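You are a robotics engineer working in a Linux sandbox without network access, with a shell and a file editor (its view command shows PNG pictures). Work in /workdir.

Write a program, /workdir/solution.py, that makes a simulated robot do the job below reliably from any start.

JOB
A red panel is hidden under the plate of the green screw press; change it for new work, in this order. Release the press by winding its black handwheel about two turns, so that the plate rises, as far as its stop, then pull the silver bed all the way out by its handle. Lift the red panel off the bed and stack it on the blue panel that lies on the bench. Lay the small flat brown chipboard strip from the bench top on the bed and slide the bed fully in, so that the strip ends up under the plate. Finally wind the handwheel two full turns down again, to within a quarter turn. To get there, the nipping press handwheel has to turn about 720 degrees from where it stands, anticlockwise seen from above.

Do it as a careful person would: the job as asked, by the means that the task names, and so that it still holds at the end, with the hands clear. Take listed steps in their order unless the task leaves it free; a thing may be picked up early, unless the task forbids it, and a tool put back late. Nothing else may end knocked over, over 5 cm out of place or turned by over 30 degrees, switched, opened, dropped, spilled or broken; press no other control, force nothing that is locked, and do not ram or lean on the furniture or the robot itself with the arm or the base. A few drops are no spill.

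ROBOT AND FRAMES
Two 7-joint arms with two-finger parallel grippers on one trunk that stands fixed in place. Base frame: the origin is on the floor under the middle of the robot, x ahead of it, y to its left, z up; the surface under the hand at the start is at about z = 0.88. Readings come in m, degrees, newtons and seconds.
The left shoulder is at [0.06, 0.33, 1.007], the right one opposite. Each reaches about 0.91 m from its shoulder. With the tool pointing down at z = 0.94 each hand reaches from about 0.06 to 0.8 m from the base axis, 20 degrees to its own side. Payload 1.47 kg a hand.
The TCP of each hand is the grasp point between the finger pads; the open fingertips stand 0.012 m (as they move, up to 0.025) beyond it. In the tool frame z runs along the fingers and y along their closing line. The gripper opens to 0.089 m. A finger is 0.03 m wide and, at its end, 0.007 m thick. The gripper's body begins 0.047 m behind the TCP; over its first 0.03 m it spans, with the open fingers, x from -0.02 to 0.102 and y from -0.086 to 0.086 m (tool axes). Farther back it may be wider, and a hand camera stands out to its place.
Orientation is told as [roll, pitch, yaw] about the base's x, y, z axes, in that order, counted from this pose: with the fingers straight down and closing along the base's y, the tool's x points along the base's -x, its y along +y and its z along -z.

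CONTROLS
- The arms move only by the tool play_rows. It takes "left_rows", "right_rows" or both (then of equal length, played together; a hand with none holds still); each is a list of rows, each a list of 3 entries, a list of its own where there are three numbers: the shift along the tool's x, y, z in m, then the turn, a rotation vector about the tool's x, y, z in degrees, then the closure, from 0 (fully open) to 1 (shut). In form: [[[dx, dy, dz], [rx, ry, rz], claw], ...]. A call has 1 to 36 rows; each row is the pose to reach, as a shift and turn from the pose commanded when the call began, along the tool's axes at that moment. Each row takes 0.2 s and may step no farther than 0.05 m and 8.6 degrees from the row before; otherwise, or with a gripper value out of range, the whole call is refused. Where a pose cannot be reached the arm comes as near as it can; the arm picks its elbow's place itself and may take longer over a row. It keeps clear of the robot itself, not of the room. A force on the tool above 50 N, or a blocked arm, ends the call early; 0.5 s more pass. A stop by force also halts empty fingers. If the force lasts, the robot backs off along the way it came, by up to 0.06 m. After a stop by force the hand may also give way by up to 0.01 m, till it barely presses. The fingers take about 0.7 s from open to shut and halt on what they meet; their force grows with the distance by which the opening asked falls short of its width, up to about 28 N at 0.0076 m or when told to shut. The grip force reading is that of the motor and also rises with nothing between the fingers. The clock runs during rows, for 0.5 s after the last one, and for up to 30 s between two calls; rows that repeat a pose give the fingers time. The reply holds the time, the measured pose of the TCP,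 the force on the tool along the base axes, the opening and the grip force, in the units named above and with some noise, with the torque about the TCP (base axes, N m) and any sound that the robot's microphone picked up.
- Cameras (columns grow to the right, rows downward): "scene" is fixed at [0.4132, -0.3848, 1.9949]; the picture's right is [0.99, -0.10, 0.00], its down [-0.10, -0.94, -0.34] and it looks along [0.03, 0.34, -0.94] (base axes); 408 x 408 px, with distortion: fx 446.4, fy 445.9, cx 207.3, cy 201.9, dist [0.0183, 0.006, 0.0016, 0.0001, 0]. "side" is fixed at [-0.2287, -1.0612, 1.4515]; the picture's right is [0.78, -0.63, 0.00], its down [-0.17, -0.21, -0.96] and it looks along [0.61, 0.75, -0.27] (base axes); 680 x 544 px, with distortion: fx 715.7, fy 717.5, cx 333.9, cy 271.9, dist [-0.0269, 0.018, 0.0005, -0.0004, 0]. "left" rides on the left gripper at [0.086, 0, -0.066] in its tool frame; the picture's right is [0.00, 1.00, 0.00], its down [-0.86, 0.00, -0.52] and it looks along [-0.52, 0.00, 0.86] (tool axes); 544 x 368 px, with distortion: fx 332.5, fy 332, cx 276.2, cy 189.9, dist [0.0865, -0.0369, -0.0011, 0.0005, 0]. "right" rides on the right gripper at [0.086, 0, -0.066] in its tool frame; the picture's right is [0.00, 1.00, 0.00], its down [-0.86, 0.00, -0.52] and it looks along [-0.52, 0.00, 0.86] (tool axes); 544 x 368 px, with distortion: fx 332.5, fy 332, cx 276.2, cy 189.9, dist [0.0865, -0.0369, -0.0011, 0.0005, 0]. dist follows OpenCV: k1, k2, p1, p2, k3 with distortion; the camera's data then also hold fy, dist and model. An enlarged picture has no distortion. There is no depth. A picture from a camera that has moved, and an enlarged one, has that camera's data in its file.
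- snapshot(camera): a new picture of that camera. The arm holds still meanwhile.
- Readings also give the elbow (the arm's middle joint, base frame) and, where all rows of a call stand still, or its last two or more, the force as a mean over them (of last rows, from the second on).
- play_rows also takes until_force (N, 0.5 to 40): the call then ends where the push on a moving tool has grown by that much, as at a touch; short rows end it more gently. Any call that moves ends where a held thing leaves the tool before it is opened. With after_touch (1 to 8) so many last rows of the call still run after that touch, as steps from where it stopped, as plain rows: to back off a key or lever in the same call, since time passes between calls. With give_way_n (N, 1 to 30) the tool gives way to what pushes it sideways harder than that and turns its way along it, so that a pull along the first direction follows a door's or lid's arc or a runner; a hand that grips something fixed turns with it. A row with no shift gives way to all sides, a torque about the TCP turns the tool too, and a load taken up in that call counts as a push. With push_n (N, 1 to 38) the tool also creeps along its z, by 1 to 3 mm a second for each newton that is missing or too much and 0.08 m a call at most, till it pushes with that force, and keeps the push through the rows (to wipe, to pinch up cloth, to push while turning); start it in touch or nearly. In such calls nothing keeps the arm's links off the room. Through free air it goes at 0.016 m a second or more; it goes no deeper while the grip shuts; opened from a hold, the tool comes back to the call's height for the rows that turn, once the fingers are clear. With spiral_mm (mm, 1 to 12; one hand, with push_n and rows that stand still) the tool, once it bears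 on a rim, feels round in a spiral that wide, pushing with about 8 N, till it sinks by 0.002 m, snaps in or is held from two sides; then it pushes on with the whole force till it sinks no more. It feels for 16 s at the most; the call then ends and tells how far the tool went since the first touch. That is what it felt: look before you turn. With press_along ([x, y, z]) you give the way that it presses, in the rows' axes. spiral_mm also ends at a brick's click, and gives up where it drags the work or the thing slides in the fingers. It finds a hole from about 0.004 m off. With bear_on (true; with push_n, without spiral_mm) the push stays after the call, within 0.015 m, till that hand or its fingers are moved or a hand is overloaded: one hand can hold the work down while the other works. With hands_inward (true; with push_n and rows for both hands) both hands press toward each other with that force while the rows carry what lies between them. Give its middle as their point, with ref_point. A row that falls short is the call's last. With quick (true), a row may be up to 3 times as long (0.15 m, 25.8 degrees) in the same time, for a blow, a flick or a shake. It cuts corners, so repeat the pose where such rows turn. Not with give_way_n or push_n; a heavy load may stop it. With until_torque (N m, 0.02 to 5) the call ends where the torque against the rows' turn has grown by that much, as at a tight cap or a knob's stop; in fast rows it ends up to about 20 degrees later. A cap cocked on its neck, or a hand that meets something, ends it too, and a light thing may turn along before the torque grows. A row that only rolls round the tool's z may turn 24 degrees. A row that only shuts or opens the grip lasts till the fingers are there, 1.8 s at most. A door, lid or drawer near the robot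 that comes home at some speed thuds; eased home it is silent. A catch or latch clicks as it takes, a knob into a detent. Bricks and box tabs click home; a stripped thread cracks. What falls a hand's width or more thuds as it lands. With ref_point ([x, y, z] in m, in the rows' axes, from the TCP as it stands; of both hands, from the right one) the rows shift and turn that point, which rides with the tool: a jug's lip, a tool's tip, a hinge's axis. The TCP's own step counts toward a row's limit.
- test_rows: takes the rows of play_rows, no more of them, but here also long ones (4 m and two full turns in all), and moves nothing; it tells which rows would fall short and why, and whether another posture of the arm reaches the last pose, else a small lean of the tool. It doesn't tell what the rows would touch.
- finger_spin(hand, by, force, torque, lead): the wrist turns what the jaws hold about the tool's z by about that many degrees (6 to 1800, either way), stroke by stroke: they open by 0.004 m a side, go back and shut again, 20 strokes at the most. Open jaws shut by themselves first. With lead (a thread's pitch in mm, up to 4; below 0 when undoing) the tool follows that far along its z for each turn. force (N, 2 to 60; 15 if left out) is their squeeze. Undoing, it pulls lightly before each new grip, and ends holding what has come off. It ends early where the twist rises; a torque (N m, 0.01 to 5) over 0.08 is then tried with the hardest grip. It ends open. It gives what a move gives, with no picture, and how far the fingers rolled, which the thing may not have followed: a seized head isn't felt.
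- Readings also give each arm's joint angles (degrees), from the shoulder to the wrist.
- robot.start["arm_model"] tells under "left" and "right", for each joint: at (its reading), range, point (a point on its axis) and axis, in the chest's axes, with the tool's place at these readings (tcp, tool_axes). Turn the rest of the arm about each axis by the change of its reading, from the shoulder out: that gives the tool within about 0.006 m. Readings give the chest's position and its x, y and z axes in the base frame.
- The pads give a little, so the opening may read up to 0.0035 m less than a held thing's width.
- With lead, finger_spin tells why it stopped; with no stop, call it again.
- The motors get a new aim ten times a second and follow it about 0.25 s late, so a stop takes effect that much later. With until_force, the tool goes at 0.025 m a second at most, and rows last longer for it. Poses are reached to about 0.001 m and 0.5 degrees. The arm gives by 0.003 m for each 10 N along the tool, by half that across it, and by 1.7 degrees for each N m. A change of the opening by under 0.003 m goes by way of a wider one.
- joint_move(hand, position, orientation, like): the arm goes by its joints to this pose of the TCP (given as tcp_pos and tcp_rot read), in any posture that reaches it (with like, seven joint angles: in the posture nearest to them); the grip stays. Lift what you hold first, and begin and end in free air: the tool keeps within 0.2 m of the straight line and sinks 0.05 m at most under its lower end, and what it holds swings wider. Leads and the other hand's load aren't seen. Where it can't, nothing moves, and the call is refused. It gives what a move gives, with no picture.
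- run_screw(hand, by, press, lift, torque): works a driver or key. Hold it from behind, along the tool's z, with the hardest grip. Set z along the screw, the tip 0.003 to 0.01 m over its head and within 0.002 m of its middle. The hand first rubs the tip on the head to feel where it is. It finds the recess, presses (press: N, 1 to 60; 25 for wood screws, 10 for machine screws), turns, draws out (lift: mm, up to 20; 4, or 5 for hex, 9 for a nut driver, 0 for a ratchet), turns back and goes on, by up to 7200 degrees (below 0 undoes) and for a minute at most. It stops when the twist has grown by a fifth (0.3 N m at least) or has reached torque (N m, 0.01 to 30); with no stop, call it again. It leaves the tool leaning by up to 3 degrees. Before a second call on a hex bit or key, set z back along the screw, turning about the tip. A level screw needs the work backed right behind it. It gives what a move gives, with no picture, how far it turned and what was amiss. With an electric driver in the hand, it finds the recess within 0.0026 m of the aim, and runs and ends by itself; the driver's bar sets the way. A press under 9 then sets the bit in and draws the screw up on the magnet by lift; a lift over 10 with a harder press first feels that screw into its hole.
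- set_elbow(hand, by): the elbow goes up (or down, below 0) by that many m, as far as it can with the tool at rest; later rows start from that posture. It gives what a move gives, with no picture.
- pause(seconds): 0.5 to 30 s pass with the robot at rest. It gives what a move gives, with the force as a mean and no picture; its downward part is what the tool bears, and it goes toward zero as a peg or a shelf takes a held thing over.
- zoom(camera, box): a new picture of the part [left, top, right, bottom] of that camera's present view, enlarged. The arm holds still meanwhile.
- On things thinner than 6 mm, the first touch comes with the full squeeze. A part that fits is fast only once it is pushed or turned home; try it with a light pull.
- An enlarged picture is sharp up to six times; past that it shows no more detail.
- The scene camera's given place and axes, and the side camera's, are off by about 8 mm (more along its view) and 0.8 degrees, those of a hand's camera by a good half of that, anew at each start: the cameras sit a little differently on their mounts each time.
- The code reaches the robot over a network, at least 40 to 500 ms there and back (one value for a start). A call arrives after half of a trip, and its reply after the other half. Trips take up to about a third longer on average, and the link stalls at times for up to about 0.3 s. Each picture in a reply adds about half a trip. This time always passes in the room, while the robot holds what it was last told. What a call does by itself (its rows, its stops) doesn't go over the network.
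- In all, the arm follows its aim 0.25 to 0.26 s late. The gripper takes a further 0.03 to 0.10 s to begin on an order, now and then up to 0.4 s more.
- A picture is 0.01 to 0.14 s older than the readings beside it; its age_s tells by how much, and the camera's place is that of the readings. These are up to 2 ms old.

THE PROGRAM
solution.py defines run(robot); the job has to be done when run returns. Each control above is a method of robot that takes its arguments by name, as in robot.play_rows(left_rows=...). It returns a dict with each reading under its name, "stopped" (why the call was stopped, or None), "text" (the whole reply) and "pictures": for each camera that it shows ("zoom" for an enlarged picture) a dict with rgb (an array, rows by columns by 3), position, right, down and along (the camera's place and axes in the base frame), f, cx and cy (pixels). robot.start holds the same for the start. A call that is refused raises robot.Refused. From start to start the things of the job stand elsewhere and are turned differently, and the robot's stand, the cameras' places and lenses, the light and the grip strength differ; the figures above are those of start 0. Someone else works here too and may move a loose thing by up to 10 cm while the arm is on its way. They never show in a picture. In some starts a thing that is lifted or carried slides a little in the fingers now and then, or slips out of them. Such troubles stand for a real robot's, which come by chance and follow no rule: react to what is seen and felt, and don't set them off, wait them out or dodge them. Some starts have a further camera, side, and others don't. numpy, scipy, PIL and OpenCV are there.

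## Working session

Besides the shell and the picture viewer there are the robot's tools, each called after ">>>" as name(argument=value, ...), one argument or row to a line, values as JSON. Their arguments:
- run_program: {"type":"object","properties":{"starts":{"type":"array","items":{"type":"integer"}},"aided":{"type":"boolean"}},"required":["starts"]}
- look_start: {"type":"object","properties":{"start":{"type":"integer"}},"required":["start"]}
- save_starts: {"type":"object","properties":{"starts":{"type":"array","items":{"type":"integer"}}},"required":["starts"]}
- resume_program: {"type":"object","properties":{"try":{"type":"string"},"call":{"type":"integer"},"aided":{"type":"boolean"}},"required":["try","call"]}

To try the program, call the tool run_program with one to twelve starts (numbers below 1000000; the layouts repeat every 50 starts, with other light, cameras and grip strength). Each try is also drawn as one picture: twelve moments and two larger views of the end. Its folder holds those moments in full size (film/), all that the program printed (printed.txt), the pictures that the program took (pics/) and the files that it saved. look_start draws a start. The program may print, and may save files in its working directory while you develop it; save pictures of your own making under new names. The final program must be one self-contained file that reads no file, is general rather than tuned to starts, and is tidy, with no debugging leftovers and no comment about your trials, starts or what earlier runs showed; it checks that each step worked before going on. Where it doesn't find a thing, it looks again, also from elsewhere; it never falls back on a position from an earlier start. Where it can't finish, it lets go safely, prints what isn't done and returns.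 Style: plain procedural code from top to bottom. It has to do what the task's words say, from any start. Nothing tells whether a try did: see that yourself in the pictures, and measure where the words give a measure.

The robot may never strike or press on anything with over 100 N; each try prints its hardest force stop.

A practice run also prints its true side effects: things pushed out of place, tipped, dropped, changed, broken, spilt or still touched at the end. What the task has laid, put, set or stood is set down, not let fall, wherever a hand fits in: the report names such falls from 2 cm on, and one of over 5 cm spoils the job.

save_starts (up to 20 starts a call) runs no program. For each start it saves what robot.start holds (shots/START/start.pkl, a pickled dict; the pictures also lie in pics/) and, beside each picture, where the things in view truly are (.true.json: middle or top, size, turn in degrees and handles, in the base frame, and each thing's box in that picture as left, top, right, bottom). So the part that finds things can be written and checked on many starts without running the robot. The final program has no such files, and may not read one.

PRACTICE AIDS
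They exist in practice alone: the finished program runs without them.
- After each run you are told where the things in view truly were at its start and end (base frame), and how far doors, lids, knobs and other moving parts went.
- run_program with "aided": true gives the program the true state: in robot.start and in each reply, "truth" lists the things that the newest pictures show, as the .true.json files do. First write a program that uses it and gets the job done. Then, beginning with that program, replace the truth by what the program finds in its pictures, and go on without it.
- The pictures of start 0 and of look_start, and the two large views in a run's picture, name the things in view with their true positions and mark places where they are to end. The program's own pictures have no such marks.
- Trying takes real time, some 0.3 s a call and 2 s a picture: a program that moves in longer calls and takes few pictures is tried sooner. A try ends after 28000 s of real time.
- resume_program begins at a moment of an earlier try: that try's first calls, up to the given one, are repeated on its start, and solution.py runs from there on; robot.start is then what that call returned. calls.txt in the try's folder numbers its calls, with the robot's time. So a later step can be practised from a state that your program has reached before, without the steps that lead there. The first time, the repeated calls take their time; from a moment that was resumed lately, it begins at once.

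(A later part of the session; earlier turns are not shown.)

```bash
cd /workdir && cat p1_motion.py p2_camera.py
```

```text
"""Change the work in the nipping press: wind up, bed out, red panel onto the blue one, strip in, wind down."""
import cv2
import numpy as np
from scipy.ndimage import map_coordinates
from scipy.optimize import least_squares, minimize
from scipy.spatial.transform import Rotation

HANDS = ("left", "right")
SIDE = {"left": 1.0, "right": -1.0}
UP = np.array([0.0, 0.0, 1.0])
TOOL_DOWN = np.diag([-1.0, 1.0, -1.0])
FULL_OPENING = 0.089
BENCH_HEIGHT = 0.88

# The things of the job, in metres. Heights count from the bench, lengths from the press's screw toward its back.
PANEL = (0.16, 0.11, 0.010)
STRIP = (0.07, 0.03, 0.004)
WHEEL_RADIUS, WHEEL_HEIGHT = 0.10, 0.262
BED_HEIGHT, BED_FRONT, BED_HALF_WIDTH, BED_TRAVEL = 0.042, -0.15, 0.095, 0.15
HANDLE_BAR, HANDLE_HALF_WIDTH = -0.19, 0.045
PLATE_HALF, PLATE_HEIGHT, BASE_HEIGHT = (0.068, 0.09), 0.10, 0.03
NEIGHBOUR_CORNER, NEIGHBOUR_ACROSS = (-0.115, 0.24), 0.41  # the tall foil press that stands to the left

# What the program knows: the robot, its last reply, the poses commanded, and what the cameras have found.
known = {}


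class Trouble(Exception):
    """A step cannot be finished."""


# ---------------------------------------------------------------- geometry

def heading(degrees):
    return np.array([np.cos(np.radians(degrees)), np.sin(np.radians(degrees)), 0.0])


def about(axis, degrees):
    return Rotation.from_rotvec(np.asarray(axis, float) * np.radians(degrees)).as_matrix()


def wrap(degrees, period=360.0):
    return (degrees + period / 2) % period - period / 2


def tool_axes(yaw, lean=0.0):
    """Fingers down with the camera on the side `yaw`; with `lean` the fingers swing up toward that side."""
    along = heading(yaw) * np.sin(np.radians(lean)) - UP * np.cos(np.radians(lean))
    camera_side = heading(yaw) * np.cos(np.radians(lean)) + UP * np.sin(np.radians(lean))
    return np.column_stack([camera_side, np.cross(along, camera_side), along])


def angle_between(a, b):
    return np.degrees(Rotation.from_matrix(a.T @ b).magnitude())


def shifted(pose, by):
    return pose[0] + by, pose[1]


# ---------------------------------------------------------------- arm model

def arm_frames(hand, joints):
    """The tool's pose and each joint's point and axis at these joint angles."""
    model = known["arm_model"][hand]
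    turn, shift = np.eye(3), known["chest"].copy()
    points, axes = [], []
    for point, axis, zero, angle in zip(model["point"], model["axis"], model["at"], joints):
        points.append(turn @ point + shift)
        axes.append(turn @ axis)
        step = cv2.Rodrigues(np.radians(angle - zero) * np.array(axis))[0]
        shift = shift + turn @ (point - step @ point)
        turn = turn @ step
    return turn @ model["tcp"] + shift, turn @ np.array(model["tool_axes"]).T, np.array(points), np.array(axes)


def shoulder(hand):
    return arm_frames(hand, np.zeros(7))[2][1]


def solve_arm(hand, pose, seed=None):
    """Joint angles for a pose, elbow up and well inside the joint ranges, or None where it is out of reach."""
    low, high = np.array(known["arm_model"][hand]["range"]).T + [[10], [-10]]
    low[3] = 32
    if seed is None:
        reach = pose[0] - 0.2 * pose[1][:, 2] - shoulder(hand)
        seed = [-SIDE[hand] * np.degrees(np.arctan2(reach[1], reach[0])), 15, 0, 85, 0, 50, 0]
    joints = np.array(seed, float)
    for count in range(60):
        position, axes, joint_points, joint_axes = arm_frames(hand, joints)
        miss = np.r_[pose[0] - position, 0.3 * cv2.Rodrigues(pose[1] @ axes.T)[0].ravel()]
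        if count > 10 and np.linalg.norm(miss) < 5e-4:
            return joints
        jacobian = np.vstack([np.cross(joint_axes, position - joint_points).T, 0.3 * joint_axes.T])
        inverse = jacobian.T @ np.linalg.inv(jacobian @ jacobian.T + 1e-4 * np.eye(6))
        step = np.degrees(inverse @ miss)
        if count < 20:
            step -= 0.3 * (np.eye(7) - inverse @ jacobian)[:, 2] * joints[2]
        joints = np.clip(joints + step * min(1.0, 15 / max(np.abs(step).max(), 1e-9)), low, high)
    return None


# ---------------------------------------------------------------- moving

def measured(hand):
    reply = known["reply"]
    axes = Rotation.from_euler("xyz", reply[hand + "_tcp_rot"], degrees=True).as_matrix() @ TOOL_DOWN
    return np.array(reply[hand + "_tcp_pos"]), axes


def force(hand):
    reply = known["reply"]
    return np.array(reply.get(hand + "_mean force", reply[hand + "_wrist_force"]))


def opening(hand):
    return known["reply"][hand + "_gripper_width"]


def settle(hands=HANDS):
    """Let the arms come to rest and take their measured poses as the commanded ones."""
    known["reply"] = known["robot"].pause(seconds=0.5)
    for hand in hands:
        known["aim"][hand] = measured(hand)


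def nearest_on(route, position):
    """The pose along a route that lies nearest to this position."""
    poses = [(place, end[1]) for start, end in zip(route, route[1:]) for place in np.linspace(start[0], end[0], 30)]
    return min(poses, key=lambda pose: np.linalg.norm(pose[0] - position))


def play(routes, step=0.045, turn=8.3, **options):
    """Lead the hands through their routes together; returns why the motion ended early, or None.

    A route is a list of poses (position, axes); a third entry sets the opening from there on.
    """
    rows = {hand: [] for hand in routes}
    last = {hand: known["aim"][hand] for hand in routes}
    width = {hand: known["width"][hand] for hand in routes}
    for goals in zip(*routes.values()):
        count = 1
        for hand, goal in zip(routes, goals):
            count = max(count, np.linalg.norm(goal[0] - last[hand][0]) / step,
                        angle_between(goal[1], last[hand][1]) / turn)
        count = int(np.ceil(count - 1e-6))
        for hand, goal in zip(routes, goals):
            position, axes = last[hand]
            swing = Rotation.from_matrix(axes.T @ goal[1]).as_rotvec()
            width[hand] = goal[2] if len(goal) > 2 else width[hand]
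            for part in np.arange(1, count + 1) / count:
                rows[hand].append((position + part * (goal[0] - position),
                                   axes @ Rotation.from_rotvec(part * swing).as_matrix(), width[hand]))
            last[hand] = goal[:2]
    for first in range(0, len(next(iter(rows.values()))), 36):
        batch = {hand: rows[hand][first:first + 36] for hand in routes}
        arguments = {}
        for hand in routes:
            origin, axes = known["aim"][hand]
            arguments[hand + "_rows"] = [
                [(axes.T @ (p - origin)).tolist(), Rotation.from_matrix(axes.T @ r).as_rotvec(degrees=True).tolist(),
                 float(np.clip(1 - w / FULL_OPENING, 0, 1))] for p, r, w in batch[hand]]
        reply = known["reply"] = known["robot"].play_rows(**arguments, **options)
        ended = reply["stopped"] or ("out of reach" if "out of reach" in reply["text"] else None)
        for hand in routes:
            if "on the row's line" in reply["text"]:
                known["aim"][hand] = nearest_on([known["aim"][hand]] + batch[hand], measured(hand)[0])
            else:
                known["aim"][hand] = measured(hand) if ended else batch[hand][-1][:2]
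            known["width"][hand] = batch[hand][-1][2]
            if ended and len({row[2] for row in batch[hand]}) > 1:
                known["width"][hand] = opening(hand)
        if ended:
            return ended
    return None


def travel(routes, **options):
    """A motion through free air, which has to arrive."""
    ended = play(routes, **options)
    if ended:
        raise Trouble("a hand did not get through: " + ended)


def set_opening(hand, width):
    play({hand: [(*known["aim"][hand], width)]})


def repose(hand, pose):
    """Take the arm by its joints to a pose high over the bench, in its regular posture."""
    joints = solve_arm(hand, pose)
    if joints is None:
        raise Trouble("the %s arm does not reach its place" % hand)
    angles = Rotation.from_matrix(pose[1] @ TOOL_DOWN).as_euler("xyz", degrees=True)
    known["reply"] = known["robot"].joint_move(hand=hand, position=pose[0].tolist(), orientation=angles.tolist(),
                                               like=joints.tolist())
    known["aim"][hand] = measured(hand)


def straighten(hands):
    """Where an arm has drifted out of its regular posture, take it back there, with the hand in its place."""
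    for hand in hands:
        regular = solve_arm(hand, known["aim"][hand])
        if regular is not None and np.abs(regular - known["reply"][hand + "_joint angles"]).max() > 40:
            repose(hand, known["aim"][hand])


def rest_pose(hand):
    return np.array([0.42, 0.30 * SIDE[hand], 1.22]), tool_axes(0, 25)


def wake(robot):
    start = robot.start
    known.clear()
    known.update(robot=robot, reply=start, arm_model=start["arm_model"], chest=np.array(start["chest position"]))
    known["aim"] = {hand: measured(hand) for hand in HANDS}
    known["width"] = {hand: opening(hand) for hand in HANDS}
    known["mount"] = {hand: np.zeros(6) for hand in HANDS}
    known.update(bench=BENCH_HEIGHT, pulled=0.0, wound=0.0)


# ---------------------------------------------------------------- cameras

def as_view(camera, picture):
    """A picture, with the part that the hand's own fingers cover marked as unseen."""
    view = dict(picture, camera=camera, rgb=np.asarray(picture["rgb"], np.float32))
    view["axes"] = np.column_stack([picture["right"], picture["down"], picture["along"]])
    view["seen"] = np.ones(view["rgb"].shape[:2], np.uint8)
    if camera in HANDS:
        position, axes = measured(camera)
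        half = opening(camera) / 2
        for side in (-1, 1):
            corners = [[x, side * (half + y), z] for x in (-0.018, 0.018)
                       for y, z in ((-0.003, 0.029 - 0.25 * half), (0.013, 0.029 - 0.25 * half),
                                    (-0.003, -0.04), (0.03, -0.04))]
            outline = project(view, position + np.array(corners) @ axes.T, np.zeros(6))
            cv2.fillConvexPoly(view["seen"], cv2.convexHull(np.clip(outline, -2000, 2000).astype(np.int32)), 0)
    return view


def look(camera):
    return as_view(camera, known["robot"].snapshot(camera=camera)["pictures"][camera])


def camera_place(view, error=None):
    """The camera's position and axes, corrected by the error of its mount."""
    if error is None:
        error = known["mount"].get(view["camera"], np.zeros(6))
    return view["position"] + view["axes"] @ error[:3], view["axes"] @ cv2.Rodrigues(error[3:])[0]


def project(view, points, error=None):
    position, axes = camera_place(view, error)
    local = (points - position) @ axes
    depth = np.maximum(local[..., 2], 1e-3)
    x, y = np.clip(local[..., 0] / depth, -1.25, 1.25), np.clip(local[..., 1] / depth, -1.0, 1.0)
    k1, k2, p1, p2, k3 = view.get("dist", np.zeros(5))
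    r2 = x * x + y * y
    radial = 1 + r2 * (k1 + r2 * (k2 + r2 * k3))
    u = x * radial + 2 * p1 * x * y + p2 * (r2 + 2 * x * x)
    v = y * radial + 2 * p2 * x * y + p1 * (r2 + 2 * y * y)
    return np.stack([view["cx"] + view["f"] * u, view["cy"] + view.get("fy", view["f"]) * v], -1)


def colours(view, points):
    """The colour that the view shows at each of these points in the room; NaN where it does not see them."""
    pixels = project(view, points).reshape(-1, 2).astype(np.float32)
    count = len(pixels)
    pixels = np.resize(pixels, (count // 1024 + 1, 1024, 2))
    rgb = cv2.remap(view["rgb"], pixels, None, cv2.INTER_LINEAR, borderMode=cv2.BORDER_REPLICATE).reshape(-1, 3)
    seen = cv2.remap(view["seen"], pixels, None, cv2.INTER_NEAREST).ravel()
    rgb[seen == 0] = np.nan
    return rgb[:count].reshape(points.shape)


def plane_grid(low, high, z, cell):
    """Points of a level plane, as a picture whose rows run along x and whose columns run along y."""
    x, y = np.meshgrid(np.arange(low[0], high[0], cell), np.arange(low[1], high[1], cell), indexing="ij")
    return np.stack([x, y, np.full_like(x, z)], -1)


def texture(rgb):
    """Fine grain of a top view as an 8-bit picture, and where it shows bare wood."""
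    seen = np.isfinite(rgb[..., 0])
    rgb = np.nan_to_num(rgb) + 1
    wood = seen & (rgb[..., 0] > 1.2 * rgb[..., 2]) & (rgb[..., 0] < 1.45 * rgb[..., 1]) & (rgb[..., 1] > 50)
    wood = cv2.morphologyEx(wood.astype(np.uint8), cv2.MORPH_CLOSE, np.ones((3, 3)))
    grey, weight = np.log(rgb.sum(-1)), wood.astype(np.float32)
    smooth = cv2.GaussianBlur(grey * weight, (0, 0), 6) / (cv2.GaussianBlur(weight, (0, 0), 6) + 1e-6)
    grain = cv2.GaussianBlur((grey - smooth) * weight, (0, 0), 1.0)
    return np.clip(128 + 900 * grain, 0, 255).astype(np.uint8), cv2.erode(wood, np.ones((15, 15)))


def shared_marks(first, second, grid, reach):
    """Marks in the wood that two top views both show: where each of them puts them."""
    (image_a, wood_a), (image_b, wood_b) = first, second
    marks = cv2.goodFeaturesToTrack(image_a, 80, 0.02, 14, mask=wood_a & wood_b, blockSize=9)
    pairs = []
    for column, row in ([] if marks is None else marks[:, 0].astype(int)):
        border = 12 + reach
        if min(row, column, image_a.shape[0] - 1 - row, image_a.shape[1] - 1 - column) < border:
            continue
        patch = image_a[row - 12:row + 13, column - 12:column + 13]
        around = image_b[row - border:row + border + 1, column - border:column + border + 1]
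        match = cv2.matchTemplate(around, patch, cv2.TM_CCOEFF_NORMED)
        i, j = np.unravel_index(match.argmax(), match.shape)
        if match[i, j] < 0.7 or min(i, j) == 0 or max(i, j) == 2 * reach:
            continue
        fine = [0.5 * (a - c) / (a - 2 * b + c - 1e-9) for a, b, c in (match[i - 1:i + 2, j], match[i, j - 1:j + 2])]
        slip = (np.array([i, j]) - reach + fine) * (grid[1, 0, 0] - grid[0, 0, 0])
        pairs.append((grid[row, column], grid[row, column] + np.r_[slip, 0]))
    return np.array(pairs).reshape(-1, 2, 3)


def calibrate(views):
    """Find the errors of the hand cameras' mounts and the bench's height, so that all views of the wood agree."""
    guess = np.r_[known["mount"]["left"], known["mount"]["right"], known["bench"]]
    spread = np.r_[np.tile([0.005] * 3 + [0.009] * 3, 2), 0.005]
    usual = np.r_[np.zeros(12), BENCH_HEIGHT]
    agreeing = 0
    for reach in (20, 5):
        grid = plane_grid((0.2, -0.62), (0.8, 0.62), known["bench"], 0.0015)
        tops = [texture(colours(view, grid)) for view in views]
        links = []
        for a in range(len(views)):
            for b in range(a):
                marks = shared_marks(tops[a], tops[b], grid, reach)
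                if len(marks) >= 4:
                    places = camera_place(views[a]), camera_place(views[b])
                    links.append([(views[index], (marks[:, end] - places[end][0]) @ places[end][1])
                                  for end, index in enumerate((a, b))])

        def misses(values):
            mounts = {"left": values[:6], "right": values[6:12]}
            result = [0.0005 * (values - usual) / spread]
            for link in links:
                spots = []
                for view, rays in link:
                    position, axes = camera_place(view, mounts[view["camera"]])
                    rays = rays @ axes.T
                    spots.append(position[:2] + rays[:, :2] * (values[12] - position[2]) / rays[:, 2:])
                result.append((spots[0] - spots[1]).ravel())
            return np.concatenate(result)

        for scale in (0.004, 0.0006):
            guess = least_squares(misses, guess, loss="cauchy", f_scale=scale, x_scale=spread).x
        known["mount"], known["bench"] = {"left": guess[:6], "right": guess[6:12]}, guess[12]
        agreeing = np.sum(np.abs(misses(guess)[13:]).reshape(-1, 2).max(1) < 0.001)
    return agreeing
```

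```bash
cd /workdir && cat p3_find.py
```

```text
# ---------------------------------------------------------------- finding things

def ramp(value, zero, one):
    return np.clip((value - zero) / (one - zero), 0, 1)


def mean_of_seen(values, axis=0, otherwise=np.nan):
    values = np.asarray(values)
    count = np.isfinite(values).sum(axis)
    return np.where(count > 0, np.nansum(values, axis) / np.maximum(count, 1), otherwise)


def on_press(along, across, height, press=None):
    """Points given in the press's own axes, in the base frame."""
    x, y, yaw = known["press"] if press is None else press
    along, across, height = (np.asarray(value, float)[..., None] for value in (along, across, height))
    return np.array([x, y, known["bench"]]) + along * heading(yaw) + across * heading(yaw + 90) + height * UP


def press_axes(points):
    """The inverse of on_press: along, across and height of points of the base frame."""
    return np.moveaxis((points - on_press(0, 0, 0)) @ about(UP, known["press"][2]), -1, 0)


def over_bed(points, margin=0.0):
    along, across, _ = press_axes(points)
    return (along > BED_FRONT - known["pulled"] - margin) & (np.abs(across) < BED_HALF_WIDTH + margin)


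def black_tube(views, middles, directions, radius, margin):
    """How well a black tube runs through these points: black inside its silhouette, something else outside."""
    scores = []
    for view in views:
        sideways = np.cross(directions, middles - view["position"])
        sideways /= np.linalg.norm(sideways, axis=-1, keepdims=True)
        edges = []
        for sign in (-1, 1):
            inner = np.log(colours(view, middles + sign * (radius - margin) * sideways) + 15)
            outer = np.log(colours(view, middles + sign * (radius + margin) * sideways) + 15)
            tint = np.abs(inner[..., 0] - inner[..., 1]) + np.maximum(inner[..., 1] - inner[..., 2], 0)
            black = ramp(inner[..., 1], np.log(165), np.log(115)) * ramp(tint, 0.2, 0.08)
            step = outer - inner
            edges.append(black * np.tanh(np.maximum(step.mean(-1), 0) + 2 * np.ptp(step, axis=-1)))
        scores.append(np.sqrt(edges[0] * edges[1]))
    return np.nansum(scores, (0, -1)) / np.maximum(np.isfinite(scores).sum((0, -1)), middles.shape[-2])


def wheel_score(views, centres, margin=0.003):
    outward = np.array([heading(angle) for angle in range(0, 360, 10)])
    return black_tube(views, centres[..., None, :] + WHEEL_RADIUS * outward, np.cross(UP, outward), 0.0085, margin)


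def handle_score(views, press, pulled):
    along = np.r_[np.full(9, HANDLE_BAR), np.tile(HANDLE_BAR + np.array([0.012, 0.018, 0.024]), 2)]
    across = np.r_[np.linspace(-0.033, 0.033, 9), np.repeat([-HANDLE_HALF_WIDTH, HANDLE_HALF_WIDTH], 3)]
    directions = np.array([heading(press[2] + 90)] * 9 + [heading(press[2])] * 6)
    return black_tube(views, on_press(along - pulled, across, BED_HEIGHT, press), directions, 0.005, 0.003)


def polish(score, guess, steps):
    """The top of `score` near `guess`."""
    simplex = np.vstack([guess, guess + np.diag(steps)])
    best = minimize(lambda values: -score(values), guess, method="Nelder-Mead",
                    options=dict(initial_simplex=simplex, xatol=1e-4, fatol=1e-4, maxfev=250))
    return best.x, -best.fun


def find_press(views):
    """The place of the press's screw and its turn (x, y, yaw), from its handwheel and the bed's handle."""
    centres = plane_grid((0.55, -0.4), (0.95, 0.4), known["bench"] + WHEEL_HEIGHT, 0.007).reshape(-1, 3)
    centre = centres[wheel_score(views, centres, 0.005).argmax()]
    place, _ = polish(lambda xy: wheel_score(views, np.r_[xy, centre[2]]), centre[:2], [0.004, 0.004])
    yaw = max(np.arange(-40, 40, 0.5), key=lambda trial: handle_score(views, (*place, trial), 0.0))

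    def scores(values):
        return wheel_score(views, np.r_[values[:2], centre[2]]), handle_score(views, values * [1, 1, 200], 0.0)

    values, _ = polish(lambda trial: sum(scores(trial)), np.r_[place, yaw / 200], [0.002] * 3)
    return values * [1, 1, 200] if min(scores(values)) > 0.25 else None


def find_bed(views):
    """How far the bed is pulled out."""
    places = np.arange(-0.01, BED_TRAVEL + 0.01, 0.001)
    scores = [handle_score(views, known["press"], pulled) for pulled in places]
    return places[np.argmax(scores)] if max(scores) > 0.3 else None


def find_peg(view):
    """The angle of the wheel's wooden peg, anticlockwise from the press's front."""
    angles = np.arange(-180.0, 180.0)
    turns = np.radians(angles)[:, None]
    line = on_press(-WHEEL_RADIUS * np.cos(turns), -WHEEL_RADIUS * np.sin(turns),
                    WHEEL_HEIGHT + np.linspace(0.02, 0.085, 12))
    sideways = np.cross(line - view["position"], UP)
    sideways /= np.linalg.norm(sideways, axis=-1, keepdims=True)

    def brown(offset):
        red, green, blue = np.moveaxis(np.log(colours(view, line + offset * sideways) + 5), -1, 0)
        return np.nan_to_num(ramp(red - green, 0.24, 0.36) * ramp((green - blue) / (np.abs(red - green) + 0.05), 0.3, 0.5))

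    scores = (brown(-0.007) + brown(0) + brown(0.007) - brown(-0.015) - brown(0.015)).mean(1) / 3
    scores = np.convolve(np.r_[scores[-3:], scores, scores[:3]], np.ones(7) / 7, "valid")
    return angles[scores.argmax()] if scores.max() > 0.4 else None


def wood_colour(view):
    """The logarithm of the bench's colour in this view."""
    rgb = np.log(view["rgb"][view["seen"] > 0][::7] + 5)
    warmth, redness = rgb[:, 0] - rgb[:, 2], rgb[:, 0] - rgb[:, 1]
    wood = (warmth > 0.2) & (warmth < 0.8) & (redness < 0.28) & (rgb[:, 1] > np.log(70))
    return np.median(rgb[wood], 0) if wood.sum() > 200 else np.log([200, 175, 135])


def likeness(kind, view, grid):
    """How much each point of a level plane looks like that thing, from 0 to 1; NaN where that cannot be told."""
    rgb = np.log(colours(view, grid) + 5)
    under_bed = known["bench"] + BED_HEIGHT - grid[..., 2:]
    if under_bed.max() > 0 and kind != "wood":
        sight = view["position"] - grid
        rgb[over_bed(grid + sight * under_bed / sight[..., 2:], 0.005)] = np.nan
    red, green, blue = np.moveaxis(rgb, -1, 0)
    reddish = ramp(red - green, 0.28, 0.5) * ramp((green - blue) / (np.abs(red - green) + 0.05), 0.55, 0.35)
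    if kind == "red":
        return reddish
    if kind == "blue":
        return np.where(reddish > 0.3, np.nan, ramp(blue - red, 0.06, 0.26))
    red, green, blue = np.moveaxis(rgb - wood_colour(view), -1, 0)
    greyness = blue - (red + green) / 2
    if kind == "wood":
        return ramp(np.abs(greyness), 0.25, 0.19) * ramp(np.abs(red - green), 0.16, 0.1) * ramp(green, -1.0, -0.8)
    alike = ramp(greyness, 0.04, 0.145) * ramp(greyness, 0.29, 0.22) * ramp(red - green, -0.16, -0.11)
    return np.where(np.maximum(red, blue) < -0.75, np.nan, alike)


def outline(size, spacing):
    """Points round a rectangle about the origin, and the outward direction at each."""
    points, outward = [], []
    for axis in (0, 1):
        count = int(size[1 - axis] / spacing)
        for sign in (-1, 1):
            for along in (np.arange(count) + 0.5) / count - 0.5:
                points.append(np.roll([sign * size[axis] / 2, along * size[1 - axis]], axis))
                outward.append(np.roll([sign, 0.0], axis))
    return np.array(points), np.array(outward)


def fit_flat(kind, size, views, middle, yaw):
    """Fit the thing's outline near a guess: its middle, its yaw, how clear its edges are and the share of them seen."""
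    reach = np.hypot(*size[:2]) / 2 + 0.025
    grid = plane_grid(middle[:2] - reach, middle[:2] + reach, middle[2], 0.001)
    alike = mean_of_seen([likeness(kind, view, grid) for view in views])
    points, outward = outline(size, 0.004)

    def edges(values, depths):
        """The step in likeness across the outline; `values` are x, y, yaw / 1000 and the blur that widens it."""
        turn = about(UP, values[2] * 1000)[:2, :2]
        samples = []
        for depth in np.r_[-depths, depths] + values[3]:
            cells = (values[:2] + (points + depth * outward) @ turn.T - grid[0, 0, :2]) * 1000
            samples.append(map_coordinates(alike, cells.T, order=1, cval=np.nan))
        return np.mean(samples[:len(depths)], 0) - np.mean(samples[len(depths):], 0)

    values = np.r_[middle[:2], yaw / 1000, 0.0]
    for depths in (np.array([0.002, 0.005, 0.008]), np.array([0.001, 0.002, 0.003])):
        values, _ = polish(lambda trial: np.nan_to_num(edges(trial, depths)).mean() - (trial[3] / (0.1 * size[1])) ** 2,
                           values, [0.002, 0.002, 0.003, -0.001])
    contrast = edges(values, np.array([0.003, 0.004]))
    sides = [contrast[outward @ way > 0.5] for way in ([1, 0], [-1, 0], [0, 1], [0, -1])]
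    weakest = min([np.nanmean(side) for side in sides if np.isfinite(side).mean() > 0.3], default=0)
    return dict(middle=np.r_[values[:2], middle[2]], yaw=wrap(values[2] * 1000, 180), size=size,
                clear=np.sqrt(max(weakest, 0) * max(mean_of_seen(contrast, otherwise=0), 0)),
                share=np.isfinite(contrast).mean())


def find_flat(kind, views, floor, near=None, within=0.16):
    """A flat oblong thing that lies on the level `floor`; its `middle` is that of its top face."""
    size, cell = (STRIP, 0.002) if kind == "strip" else (PANEL, 0.004)
    low, high = ((0.12, -0.7), (0.78, 0.7)) if near is None else (near[:2] - within - 0.1, near[:2] + within + 0.1)
    grid = plane_grid(low, high, floor + size[2], cell)
    alike = mean_of_seen([likeness(kind, view, grid) for view in views]).astype(np.float32)
    inside_map, outside_map = np.nan_to_num(alike, nan=0.3), np.nan_to_num(alike, nan=0.15)
    reach = int(np.hypot(*size[:2]) / 2 / cell) + 5
    offsets = np.stack(np.mgrid[-reach:reach + 1, -reach:reach + 1], -1) * cell
    yaws, scores = np.arange(0, 180, 7.5), []
    for yaw in yaws:
        beyond = (np.abs(offsets @ about(UP, yaw)[:2, :2]) - np.array(size[:2]) / 2).max(-1)
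        inner, outer = beyond < -0.5 * cell, (beyond > 0.5 * cell) & (beyond < 4 * cell)
        scores.append(cv2.filter2D(inside_map, -1, np.float32(inner / inner.sum()))
                      - cv2.filter2D(outside_map, -1, np.float32(outer / outer.sum())))
    best, best_yaw = np.max(scores, 0), yaws[np.argmax(scores, 0)]
    if near is not None:
        best[np.linalg.norm(grid[..., :2] - near[:2], axis=-1) > within] = 0
    fits = []
    for _ in range(6):
        index = np.unravel_index(best.argmax(), best.shape)
        if best[index] < 0.2 or any(certainty(fit) > 0.8 for fit in fits):
            break
        fits.append(fit_flat(kind, size, views, grid[index], best_yaw[index]))
        best[np.linalg.norm(grid - grid[index], axis=-1) < size[0] / 2] = 0
    return best_fit([fit for fit in fits if fit["clear"] > 0.3 and fit["share"] > 0.4])


def certainty(fit):
    return fit["clear"] * np.sqrt(fit["share"])


def best_fit(fits):
    return max(filter(None, fits), key=certainty, default=None)


def find_lying(kind, views):
    """One of the loose things of the job, be it on the bench, on a panel or on the bed."""
    thing = find_flat(kind, views, known["bench"])
    beneath = [known[panel] for panel in {"blue": [], "red": ["blue"], "strip": ["blue", "red"]}[kind] if panel in known]
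    tops = [panel["middle"][2] for panel in beneath if thing and not on_bed(panel) and beyond(thing["middle"], panel) < 0]
    if tops:
        thing = find_flat(kind, views, max(tops), thing["middle"], 0.03)
    laid = find_flat(kind, views, known["bench"] + BED_HEIGHT, on_press(-known["pulled"], 0, 0))
    return best_fit([thing, laid if laid and over_bed(laid["middle"]) else None])


def floor_of(thing):
    return thing["middle"][2] - thing["size"][2]


def on_bed(thing):
    return floor_of(thing) > known["bench"] + BED_HEIGHT / 2


def find_again(kind, views, thing):
    """The thing once more, from close by; None where it is no longer about where it was."""
    return find_flat(kind, views, floor_of(thing), thing["middle"], 0.015)


def bare_room(views):
    """A function that tells how far points on the bench are from anything that is not bare wood."""
    cell = 0.005
    grid = plane_grid((0.1, -0.75), (0.8, 0.75), known["bench"], cell)
    covered = np.uint8(np.nan_to_num([likeness("wood", view, grid) for view in views]).max(0) < 0.5)
    room = cell * cv2.distanceTransform(1 - cv2.morphologyEx(covered, cv2.MORPH_OPEN, np.ones((4, 4))), cv2.DIST_L2, 3)
    return lambda points: map_coordinates(room, ((np.atleast_2d(points) - grid[0, 0]) / cell).T[:2], order=1)
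```

```bash
cd /workdir && cat p4_press.py p5_room.py
```

```text
# ---------------------------------------------------------------- first look

def rest(hands=HANDS):
    """Raise the hands straight up and take them to their resting places, open."""
    routes = {}
    for hand in hands:
        position, axes = known["aim"][hand]
        routes[hand] = [(np.r_[position[:2], max(position[2], known["bench"] + 0.12)], axes),
                        (*rest_pose(hand), FULL_OPENING)]
    travel(routes)
    straighten(hands)


def survey():
    """Look over the bench with both hand cameras, calibrate them, and find the press."""
    pictures = known["robot"].start["pictures"]
    views = [as_view(hand, pictures[hand]) for hand in HANDS if hand in pictures]
    for hand in HANDS:
        repose(hand, rest_pose(hand))
    views += [look(hand) for hand in HANDS]
    first_of_press = len(views)
    for sideways, turned in ((0.0, 0), (0.07, 10), (-0.07, -10)):
        for (x, y, z), yaw, lean in (((0.53, 0.17, 1.31), 12, 62), ((0.46, 0.17, 1.11), 15, 45)):
            travel({hand: [(np.array([x, y * SIDE[hand] + sideways, z]), tool_axes(turned - yaw * SIDE[hand], lean),
                            FULL_OPENING)] for hand in HANDS})
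            views += [look(hand) for hand in HANDS]
        if calibrate(views) >= 60:
            known["press"] = find_press(views[first_of_press:])
            if known["press"] is not None:
                return views
    raise Trouble("the press was not found")


def seek(*kinds):
    """Look over the bench for the loose things, from further places as long as one of `kinds` is not plainly seen."""
    views, found, wanted = [], {}, ("blue", "red", "strip")
    for along, y, height, lean in ((-0.30, 0.21, 0.33, 22), (-0.37, 0.15, 0.24, 25), (-0.30, 0.37, 0.27, 15),
                                   (-0.27, 0.13, 0.20, 15)):
        x, _, z = on_press(along, 0, height)
        travel({hand: [(np.array([x, y * SIDE[hand], z]), tool_axes(0, lean), FULL_OPENING)] for hand in HANDS})
        settle()
        if not views:
            straighten(HANDS)
        views += [look(hand) for hand in HANDS]
        for kind in wanted:
            found[kind] = find_lying(kind, views)
            if found[kind] and (kind in kinds or certainty(found[kind]) > 0.45):
                known[kind] = found[kind]
        wanted = [kind for kind in kinds if not found[kind] or certainty(found[kind]) <= 0.45]
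        if not wanted:
            break
    known.update(bare_room=bare_room(views), views=views)
    return found


# ---------------------------------------------------------------- the handwheel

def wheel_hands():
    """The hand that turns the wheel, which is the one from the farther shoulder, and the hand that watches."""
    return HANDS if known["press"][1] < -0.005 else HANDS[::-1]


def rim_pose(angle, clear=0.0):
    """The hand, level, with the rim between its fingers at this angle from the front, or `clear` outside it.

    It points straight at the press, not along its arm, so that the wrist stays well bent all through a stroke.
    """
    side = SIDE[wheel_hands()[0]]
    radius = WHEEL_RADIUS + 0.002 + clear
    position = on_press(-radius * np.cos(np.radians(angle)), -radius * np.sin(np.radians(angle)), WHEEL_HEIGHT)
    yaw = known["press"][2] + 2 * side + 0.1 * angle
    return position, np.column_stack([heading(yaw - 90 * side), -side * UP, heading(yaw)])


def wheel_standby(angle=0.0):
    return shifted(rim_pose(angle, 0.1), 0.04 * UP)


def watch_pose(aside=0.0):
    side = SIDE[wheel_hands()[1]]
    return on_press(-0.25, side * (0.16 + aside), 0.45), tool_axes(known["press"][2] - side * (31 + 150 * aside), 80)


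def read_wheel():
    """Bring the count of how far the wheel has been turned up to date, from where its peg is seen."""
    hand = wheel_hands()[1]
    for aside in (0.0, 0.05, -0.05):
        if np.linalg.norm(known["aim"][hand][0] - watch_pose(aside)[0]) > 0.01:
            travel({hand: [(*watch_pose(aside), FULL_OPENING)]})
        peg = find_peg(look(hand))
        if peg is not None:
            known["wound"] += wrap(peg - known.get("peg", peg))
            known["peg"] = peg
            return
    raise Trouble("the handwheel's peg is not to be seen")


def angle_on_rim(hand):
    offset = on_press(0, 0, 0) - known["aim"][hand][0]
    return wrap(np.degrees(np.arctan2(offset[1], offset[0])) - known["press"][2])


def off_rim(hand):
    """The route by which the hand opens and draws straight out from the wheel."""
    position, axes = known["aim"][hand]
    if np.linalg.norm(position - on_press(0, 0, WHEEL_HEIGHT)) > WHEEL_RADIUS + 0.045:
        return []
    return [(position, axes, 0.045), (rim_pose(angle_on_rim(hand), 0.055)[0], axes)]


def leave_rim(hand):
    travel({hand: off_rim(hand) + [wheel_standby(angle_on_rim(hand)), wheel_standby()]})
    settle()


def take_rim(hand, angle, width):
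    route, now = off_rim(hand), angle_on_rim(hand)
    route += [rim_pose(part, 0.055) for part in np.linspace(now, angle, int(abs(angle - now) / 15) + 2)[1:]]
    route += [rim_pose(angle, 0.025), rim_pose(angle, 0.008), rim_pose(angle), (*rim_pose(angle), width)]
    return play({hand: route}) is None and 0.012 < opening(hand) < 0.024


def feel_for_stop(hand, last):
    """Turn the held wheel slowly on, up to the angle `last`; True where it is held up twice at the same place."""
    set_opening(hand, 0.006)
    while last - angle_on_rim(hand) > 3:
        begun = angle_on_rim(hand)
        ended = play({hand: [rim_pose(angle) for angle in np.arange(begun + 2, last + 0.1, 2.0)]}, until_force=14)
        if not ended or "force" not in ended:
            return False
        if angle_on_rim(hand) - begun < 2.5:
            return True
    return False


def wind(goal, to_stop):
    """Turn the wheel by its rim, stroke by stroke, to `goal` degrees anticlockwise of where it first stood.

    With `to_stop` it is eased against its stop, which is to come at about that angle.
    The strokes keep to the front of the wheel, where the lower finger is clear of the press's crossbar. The grip is
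    light, so that the rim can swivel in it, and is made firmer only where the wheel does not follow.
    """
    hand, watcher = wheel_hands()
    way = 1 if to_stop else -1
    first, last = -40 * way, 40 * way
    rest()
    travel({watcher: [(*watch_pose(), FULL_OPENING)], hand: [(*wheel_standby(), 0.045)]})
    straighten([hand])
    read_wheel()
    at_stop, idle, width = False, 0, 0.0148
    while not (at_stop if to_stop else way * (goal - known["wound"]) < 8):
        before = known["wound"]
        remaining = way * (goal - before)
        if idle == 4 or remaining < -120:
            raise Trouble("the handwheel does not turn as it should")
        start = first
        if abs(wrap(known["peg"] - start)) < 33:
            start = known["peg"] + 33 * way
        span = float(np.clip(remaining - 10 * to_stop, 0, way * (last - start)))
        if take_rim(hand, start, width):
            angles = start + way * np.linspace(0, span, int(span / 12) + 2)[1:]
            ended = play({hand: [rim_pose(angle) for angle in angles]}) if span > 0 else None
            if to_stop and not ended:
                at_stop = feel_for_stop(hand, min(last, start + span + 36))
            if ended or known["reply"][hand + "_joint angles"][5] < 28:
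                leave_rim(hand)
                straighten([hand])
        read_wheel()
        at_stop = at_stop and way * (goal - known["wound"]) < 45
        gained = way * (known["wound"] - before)
        idle = idle + 1 if gained < 4 else 0
        if gained < span / 2:
            width = max(width - 0.001, 0.011)
    leave_rim(hand)
    read_wheel()
    if abs(goal - known["wound"]) > (120 if to_stop else 30):
        raise Trouble("the handwheel did not stay where it was turned to")
    rest()


# ---------------------------------------------------------------- the bed

def handle_pose(pulled):
    """A hand from above with the bar of the bed's handle between its fingers."""
    yaw = known["press"][2]
    axes = about(heading(yaw + 90), -12) @ tool_axes(yaw + 90)
    return on_press(HANDLE_BAR - pulled, 0, BED_HEIGHT) - 0.009 * axes[:, 2], axes


def read_bed(hand="right"):
    """See how far the bed is out, from over its handle."""
    for aside in (0.0, 0.05, -0.05):
        position, axes = handle_pose(known["pulled"])
        travel({hand: [(position + [-0.04, aside, 0.14], axes, 0.07)]})
        pulled = find_bed([look(hand)])
        if pulled is not None:
            known["pulled"] = pulled
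            return pulled
    raise Trouble("the bed's handle is not to be seen")


def slide_bed(goal, hand="right"):
    """Slide the bed by its handle till it is `goal` out; at either end it is eased against its stop."""
    to_stop = goal in (0.0, BED_TRAVEL)
    rest()
    for _ in range(4):
        pulled = read_bed(hand)
        way = np.sign(goal - pulled) if not to_stop else (1 if goal else -1)
        travel({hand: [(*shifted(handle_pose(pulled), 0.03 * UP), 0.032)]})
        arrived = False
        if not play({hand: [handle_pose(pulled)]}, step=0.005, until_force=8):
            set_opening(hand, 0.0)
            if 0.005 < opening(hand) < 0.016:
                near = goal - way * 0.01 * to_stop
                arrived = way * (near - pulled) <= 0 or not play({hand: [handle_pose(near)]}, step=0.015)
                if arrived and to_stop:
                    arrived = bool(play({hand: [handle_pose(goal + way * 0.012)]}, step=0.001, until_force=14))
        position, axes = known["aim"][hand]
        known["pulled"] = (handle_pose(0)[0] - position) @ heading(known["press"][2])
        travel({hand: [(position, axes, 0.032), (position + 0.04 * UP, axes)]})
        if abs(read_bed(hand) - goal) < 0.005 and arrived:
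            return
    raise Trouble("the bed does not slide to where it should")


# ---------------------------------------------------------------- room for the hands

def fingertip(width):
    """How far the fingertips stand beyond the TCP at this opening."""
    return np.sqrt(0.055 ** 2 - (width / 2 - 0.009) ** 2) - 0.030


def hand_points(pose, width):
    """Points all over the outside of a hand: fingers, knuckles, body, wrist and camera."""
    half = width / 2
    slices = [(0, 0.015, half + 0.007, fingertip(width)), (0, 0.016, half + 0.012, 0.005),
              (0, 0.018, half + 0.024, -0.015), (0, 0.02, half + 0.04, -0.035), (0, 0.02, half + 0.04, -0.07),
              (-0.01, 0.05, 0.05, -0.11), (0, 0.04, 0.04, -0.16), (0, 0.04, 0.04, -0.21), (0, 0.045, 0.045, -0.26),
              (0.084, 0.02, 0.02, -0.047), (0.084, 0.02, 0.02, -0.09)]
    points = [[x + i * half_x, j * half_y, z] for x, half_x, half_y, z in slices for i in (-1, 0, 1) for j in (-1, 0, 1)]
    return pose[0] + np.array(points) @ pose[1].T


def edge_points(thing):
    """Points round the lower edge of a flat thing."""
    points = outline(thing["size"], 0.01)[0]
    return thing["middle"] + np.c_[points, np.full(len(points), -thing["size"][2])] @ about(UP, thing["yaw"]).T


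def beyond(points, thing):
    """How far each point lies outside the thing's outline, seen from above; below 0 inside it."""
    local = ((points - thing["middle"]) @ about(UP, thing["yaw"]))[..., :2]
    return (np.abs(local) - np.array(thing["size"][:2]) / 2).max(-1)


def press_room(points, pulled):
    """The least distance of these points from the press, with its bed `pulled` out, and from what stands beside it."""
    along, across, height = press_axes(points)
    blocks = [(BED_FRONT - pulled, BED_HALF_WIDTH, BED_HEIGHT),
              (HANDLE_BAR - pulled - 0.006, HANDLE_HALF_WIDTH + 0.006, BED_HEIGHT + 0.006),
              (BED_FRONT, np.inf, BASE_HEIGHT), (-PLATE_HALF[0], np.inf, PLATE_HEIGHT), (-0.04, np.inf, np.inf)]
    gaps = [[front - along, np.abs(across) - half_width, height - top] for front, half_width, top in blocks]
    gaps.append([HANDLE_BAR - 0.006 - along, np.abs(across - NEIGHBOUR_ACROSS) - HANDLE_HALF_WIDTH - 0.006,
                 height - BED_HEIGHT - 0.006])
    gaps.append([NEIGHBOUR_CORNER[0] - along, NEIGHBOUR_CORNER[1] - across, 0 * height])
    gaps.append([np.hypot(along, across) - WHEEL_RADIUS - 0.012, WHEEL_HEIGHT - 0.01 - height, 0 * height])
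    return np.linalg.norm(np.maximum(gaps, 0), axis=1).min()


def at_ease(poses):
    """Whether the arms reach these poses with bent elbows and wrists, clear of each other."""
    limbs = []
    for hand, pose in poses.items():
        joints = solve_arm(hand, pose)
        if joints is None or joints[3] < 48 or joints[5] < 18 or abs(joints[6]) > 135:
            return False
        points = arm_frames(hand, joints)[2][[1, 3, 5, 6]]
        limbs.append(np.linspace(points[:-1], points[1:], 6).reshape(-1, 3))
    return len(limbs) == 1 or np.linalg.norm(limbs[0][:, None] - limbs[1], axis=-1).min() > 0.15


def carry_stages(start, goal, turn, pulled, low, hands_at):
    """The way of a carried thing, as (middle, degrees turned), from just over `start` to just over `goal`.

    It comes straight away from the press, is turned where there is room, and goes straight in again. It keeps `low`
    over the bench and rises only to cross the bed. `hands_at` gives the points of the hands at a stage.
    """
    def at_height(middle, height):
        return np.r_[middle[:2], known["bench"] + height + start["size"][2]]

    high = BED_HEIGHT + 0.013
    legs = []
    for thing in (start, goal):
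        leg = []
        for back in np.arange(0, 0.2, 0.015):
            leg.append(at_height(thing["middle"] - back * heading(known["press"][2]), high if on_bed(thing) else low))
            if press_axes(leg[-1])[0] < -0.25 and (on_bed(thing) or press_room(
                    edge_points(dict(thing, middle=leg[-1])), pulled) > 0.012):
                break
        legs.append(leg)
    count = int(max(np.linalg.norm(legs[0][-1] - legs[1][-1]) / 0.015, abs(turn) / 3)) + 3
    places, turns = np.linspace(legs[0][-1], legs[1][-1], count), np.linspace(0, turn, count)
    blocked = []
    for place, turned in zip(places, turns):
        middle = at_height(place, low)
        body = edge_points(dict(start, middle=middle, yaw=start["yaw"] + turned))
        blocked.append(press_room(np.vstack([body, hands_at(middle, turned)]), pulled) < 0.012)
    heights = np.where(np.convolve(blocked, np.ones(3), "same") > 0, high, low + 0.008)
    return ([(middle, 0.0) for middle in legs[0]] + list(zip(map(at_height, places, heights), turns))
            + [(middle, turn) for middle in legs[1][::-1]])


def free_places(size, others):
    """Places on the bare front of the bench for a thing of this size, clear of the press and of `others`."""
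    for along in np.arange(-0.44, -0.26, 0.025):
        for across in np.arange(-0.5, 0.51, 0.025):
            middle = on_press(along, across, size[2])
            if known["bare_room"](middle)[0] > size[1] / 2 + 0.012 and all(
                    beyond(middle, known[kind]) > size[1] / 2 + 0.03 for kind in others if kind in known):
                yield middle
```

```bash
cd /workdir && cat p6_panel.py
```

```text
# ---------------------------------------------------------------- the red panel, carried between two hands

EDGE_OPENING = 0.03
EDGE_CLEAR, EDGE_SQUEEZE = 0.006, -0.012


def edge_poses(middle, line, hold, gap):
    """Both hands at opposite edges of a panel, each `gap` outside it with the pad of its outer finger.

    `middle` is that of the panel's top face, `line` the heading from the right hand to the left one, and
    `hold` tells the panel's span along that line and how far each hand leans outward.
    """
    poses = {}
    for hand in HANDS:
        outward, camera_side = SIDE[hand] * heading(line), heading(line - 90)
        sin, cos = np.sin(np.radians(hold[hand])), np.cos(np.radians(hold[hand]))
        along = -sin * outward - cos * UP
        contact = middle + (hold["span"] / 2 + gap) * outward + (0.002 + 0.007 * sin - PANEL[2]) * UP
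        position = contact - EDGE_OPENING / 2 * (cos * outward - sin * UP) - fingertip(EDGE_OPENING) * along
        poses[hand] = position, np.column_stack([camera_side, np.cross(along, camera_side), along])
    return poses


def line_of(panel, span):
    return (panel["yaw"] + (0 if span == PANEL[0] else 90)) % 180


def edge_hands(middle, line, hold, gap):
    return np.vstack([hand_points(pose, EDGE_OPENING) for pose in edge_poses(middle, line, hold, gap).values()])


def can_hold(panel, hold, pulled):
    """Whether both hands can come down to this panel's edges."""
    line = line_of(panel, hold["span"])
    points = np.vstack([edge_hands(panel["middle"] + rise * UP, line, hold, EDGE_CLEAR) for rise in (0.005, 0.045)])
    return (25 < line < 155 and press_room(points, pulled) > 0.005
            and at_ease(edge_poses(panel["middle"], line, hold, 0)))


def holds(panel):
    """The ways to hold a panel, the most natural first."""
    spans = sorted(PANEL[:2], key=lambda span: abs(line_of(panel, span) - 90))
    return [dict(span=span, left=left, right=right) for left, right in ((20, 20), (32, 20), (20, 32)) for span in spans]


def plan_carry(panel, goal, pulled, choices):
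    """One of these holds and the stages by which it takes the panel to `goal`, or None."""
    for hold in choices:
        if can_hold(panel, hold, pulled) and can_hold(goal, hold, pulled):
            line = line_of(panel, hold["span"])

            def hands_at(middle, turned):
                return edge_hands(middle, line + turned, hold, 0)

            stages = carry_stages(panel, goal, line_of(goal, hold["span"]) - line, pulled, PANEL[2] + 0.005, hands_at)
            if press_room(np.vstack([hands_at(*stage) for stage in stages]), pulled) > 0.005 and all(
                    at_ease(edge_poses(middle, line + turned, hold, 0)) for middle, turned in stages[5::6]):
                return dict(hold=hold, stages=stages, goal=goal)
    return None


def plan_parking(panel, goal, pulled, final_hold):
    """A carry to a free place on the bench, from which `final_hold` takes the panel to `goal` with the bed `pulled`."""
    first_holds = [hold for hold in holds(panel) if can_hold(panel, hold, known["pulled"])]
    places = [dict(panel, middle=middle, yaw=yaw) for middle in free_places(PANEL, ("blue", "strip"))
              for yaw in (45, 55, 70, 90, 110, 125, 135)]
    places.sort(key=lambda place: abs(place["middle"][1]) + 0.3 * np.linalg.norm(place["middle"] - goal["middle"])
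                + abs(line_of(place, final_hold["span"]) - 90) / 1000)
    for place in places if first_holds else []:
        points = edge_points(place)
        if (abs(line_of(place, final_hold["span"]) - 90) < 50 and known["bare_room"](points).min() > 0.012
                and press_room(points, known["pulled"]) > 0.02
                and all(beyond(points, known[kind]).min() > 0.025 for kind in ("blue", "strip") if kind in known)):
            plan = plan_carry(panel, place, known["pulled"], first_holds)
            if plan and plan_carry(place, goal, pulled, [final_hold]):
                return plan
    return None


def is_stacked(red, blue, within):
    return not on_bed(red) and np.linalg.norm((red["middle"] - blue["middle"])[:2]) < within


def next_move(red, blue):
    """What brings the red panel nearer to lying squarely on the blue one: a plan for a carry, or a place for the bed.

    Where the hands cannot lay it squarely they lay it askew; None where that cannot be bettered.
    """
    stacked = is_stacked(red, blue, 0.012)
    for askew in (0,) if stacked else (0, 15, -15, 30, -30, 45, -45):
        goal = dict(blue, middle=blue["middle"] + PANEL[2] * UP, yaw=blue["yaw"] + askew)
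        options = [(pulled, hold) for pulled in (known["pulled"], 0.09, 0.05, 0.025, 0.012, 0.0)
                   if pulled <= known["pulled"] for hold in holds(goal) if can_hold(goal, hold, pulled)]
        for pulled, hold in options:
            plan = plan_carry(red, goal, pulled, [hold])
            if plan and pulled == known["pulled"]:
                return plan
            if plan and not on_bed(red):
                return pulled
        for pulled, hold in [] if stacked else options[:4]:
            plan = plan_parking(red, goal, pulled, hold)
            if plan:
                return plan
    if not stacked:
        raise Trouble("the hands find no way to bring the red panel onto the blue one")
    return None


def squeezing(line):
    return min(SIDE[hand] * force(hand) @ heading(line) for hand in HANDS)


def both(*stages):
    return {hand: [poses[hand] for poses in stages] for hand in HANDS}


def let_go_of_panel(line):
    """Part the hands along their line and raise them."""
    apart = {hand: shifted(known["aim"][hand], SIDE[hand] * (EDGE_CLEAR - EDGE_SQUEEZE) * heading(line))
             for hand in HANDS}
    play(both(apart), step=0.005)
    travel(both({hand: shifted(apart[hand], 0.045 * UP) for hand in HANDS}), step=0.02)


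def carry_panel(panel, plan):
    """Take the panel between both hands and set it down at the plan's goal, or earlier where it does not hold."""
    hold = plan["hold"]
    over = edge_poses(panel["middle"] + 0.045 * UP, line_of(panel, hold["span"]), hold, EDGE_CLEAR)
    travel({hand: [(*shifted(over[hand], 0.05 * (UP - heading(known["press"][2]))), EDGE_OPENING), over[hand]]
            for hand in HANDS}, step=0.03, turn=6)
    settle()
    panel = find_again("red", [look(hand) for hand in HANDS], panel)
    plan = panel and plan_carry(panel, plan["goal"], known["pulled"], [hold])
    if not plan:
        return
    line = line_of(panel, hold["span"])
    beside = edge_poses(panel["middle"], line, hold, EDGE_CLEAR)
    if play(both({hand: shifted(beside[hand], 0.012 * UP) for hand in HANDS}), step=0.005, until_force=6):
        travel(both(over))
        return
    squeezed = edge_poses(panel["middle"], line, hold, EDGE_SQUEEZE)
    for hand in HANDS:
        if play({hand: [shifted(beside[hand], -0.004 * UP)]}, step=0.002, until_force=3):
            rise = max(known["aim"][hand][0][2] + 0.003 - beside[hand][0][2], -0.001) * UP
            beside[hand], squeezed[hand] = shifted(beside[hand], rise), shifted(squeezed[hand], rise)
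    play(both(beside, squeezed, squeezed, squeezed), step=0.003)
    held = squeezing(line) > 6
    stages = plan["stages"]
    for part in (stages[:1], stages[1:]):
        if held:
            ended = play(both(*[edge_poses(middle, line + turned, hold, EDGE_SQUEEZE) for middle, turned in part]),
                         step=0.018 if len(part) > 1 else 0.005, turn=3.5)
            held = not ended and squeezing(line + part[-1][1]) > 5
    camera_side = known["aim"]["left"][1][:, 0]
    line = np.degrees(np.arctan2(camera_side[1], camera_side[0])) + 90
    if squeezing(line) > 3:
        sag = np.mean([known["aim"][hand][0] - measured(hand)[0] for hand in HANDS], 0) * [1, 1, 0]
        play(both({hand: shifted(known["aim"][hand], sag) for hand in HANDS}))
        lowest = edge_poses(np.r_[0, 0, known["bench"] + PANEL[2] - 0.004], line, hold, 0)["left"][0][2]
        down = (lowest - known["aim"]["left"][0][2]) * UP
        play(both({hand: shifted(known["aim"][hand], down) for hand in HANDS}), step=0.002, until_force=5)
    let_go_of_panel(line)


def stray_blue():
    """The share of the blue panel that is seen outside the place where it is thought to lie."""
    cell = 0.004
    grid = plane_grid((0.12, -0.7), (0.78, 0.7), known["bench"] + PANEL[2], cell)
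    blue = mean_of_seen([likeness("blue", view, grid) for view in known["views"]], otherwise=0) > 0.6
    outside = beyond(grid, known["blue"])
    return np.sum(blue & (outside > 0.006) & (outside < 0.12)) * cell ** 2 / (PANEL[0] * PANEL[1])


def uncover_blue(red):
    """A carry that takes the red panel off the blue one, so that this can be seen."""
    for hold in holds(red):
        plan = can_hold(red, hold, known["pulled"]) and plan_parking(red, red, known["pulled"], hold)
        if plan:
            return plan
    raise Trouble("there is no free place for the red panel")


def stack_red():
    """Lift the red panel off the bed and stack it squarely on the blue one, by way of the bench where need be."""
    for attempt in range(10):
        found = seek("red")
        if "blue" not in known or (stray_blue() > 0.04 and not found["blue"]):
            found = seek("red", "blue")
        red, blue = found["red"], known.get("blue")
        if red is None or blue is None:
            raise Trouble("the %s panel is not to be seen" % ("blue" if red else "red"))
        if stray_blue() > 0.04 and not on_bed(red) and beyond(edge_points(red), blue).min() < 0:
            move = uncover_blue(red)
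        elif is_stacked(red, blue, 0.006 + 0.0015 * attempt) and abs(wrap(red["yaw"] - blue["yaw"], 180)) < 5 + attempt:
            return
        else:
            move = next_move(red, blue)
        if move is None:
            return
        if isinstance(move, dict):
            carry_panel(red, move)
        else:
            slide_bed(move)
    raise Trouble("the red panel does not come to lie on the blue one")
```

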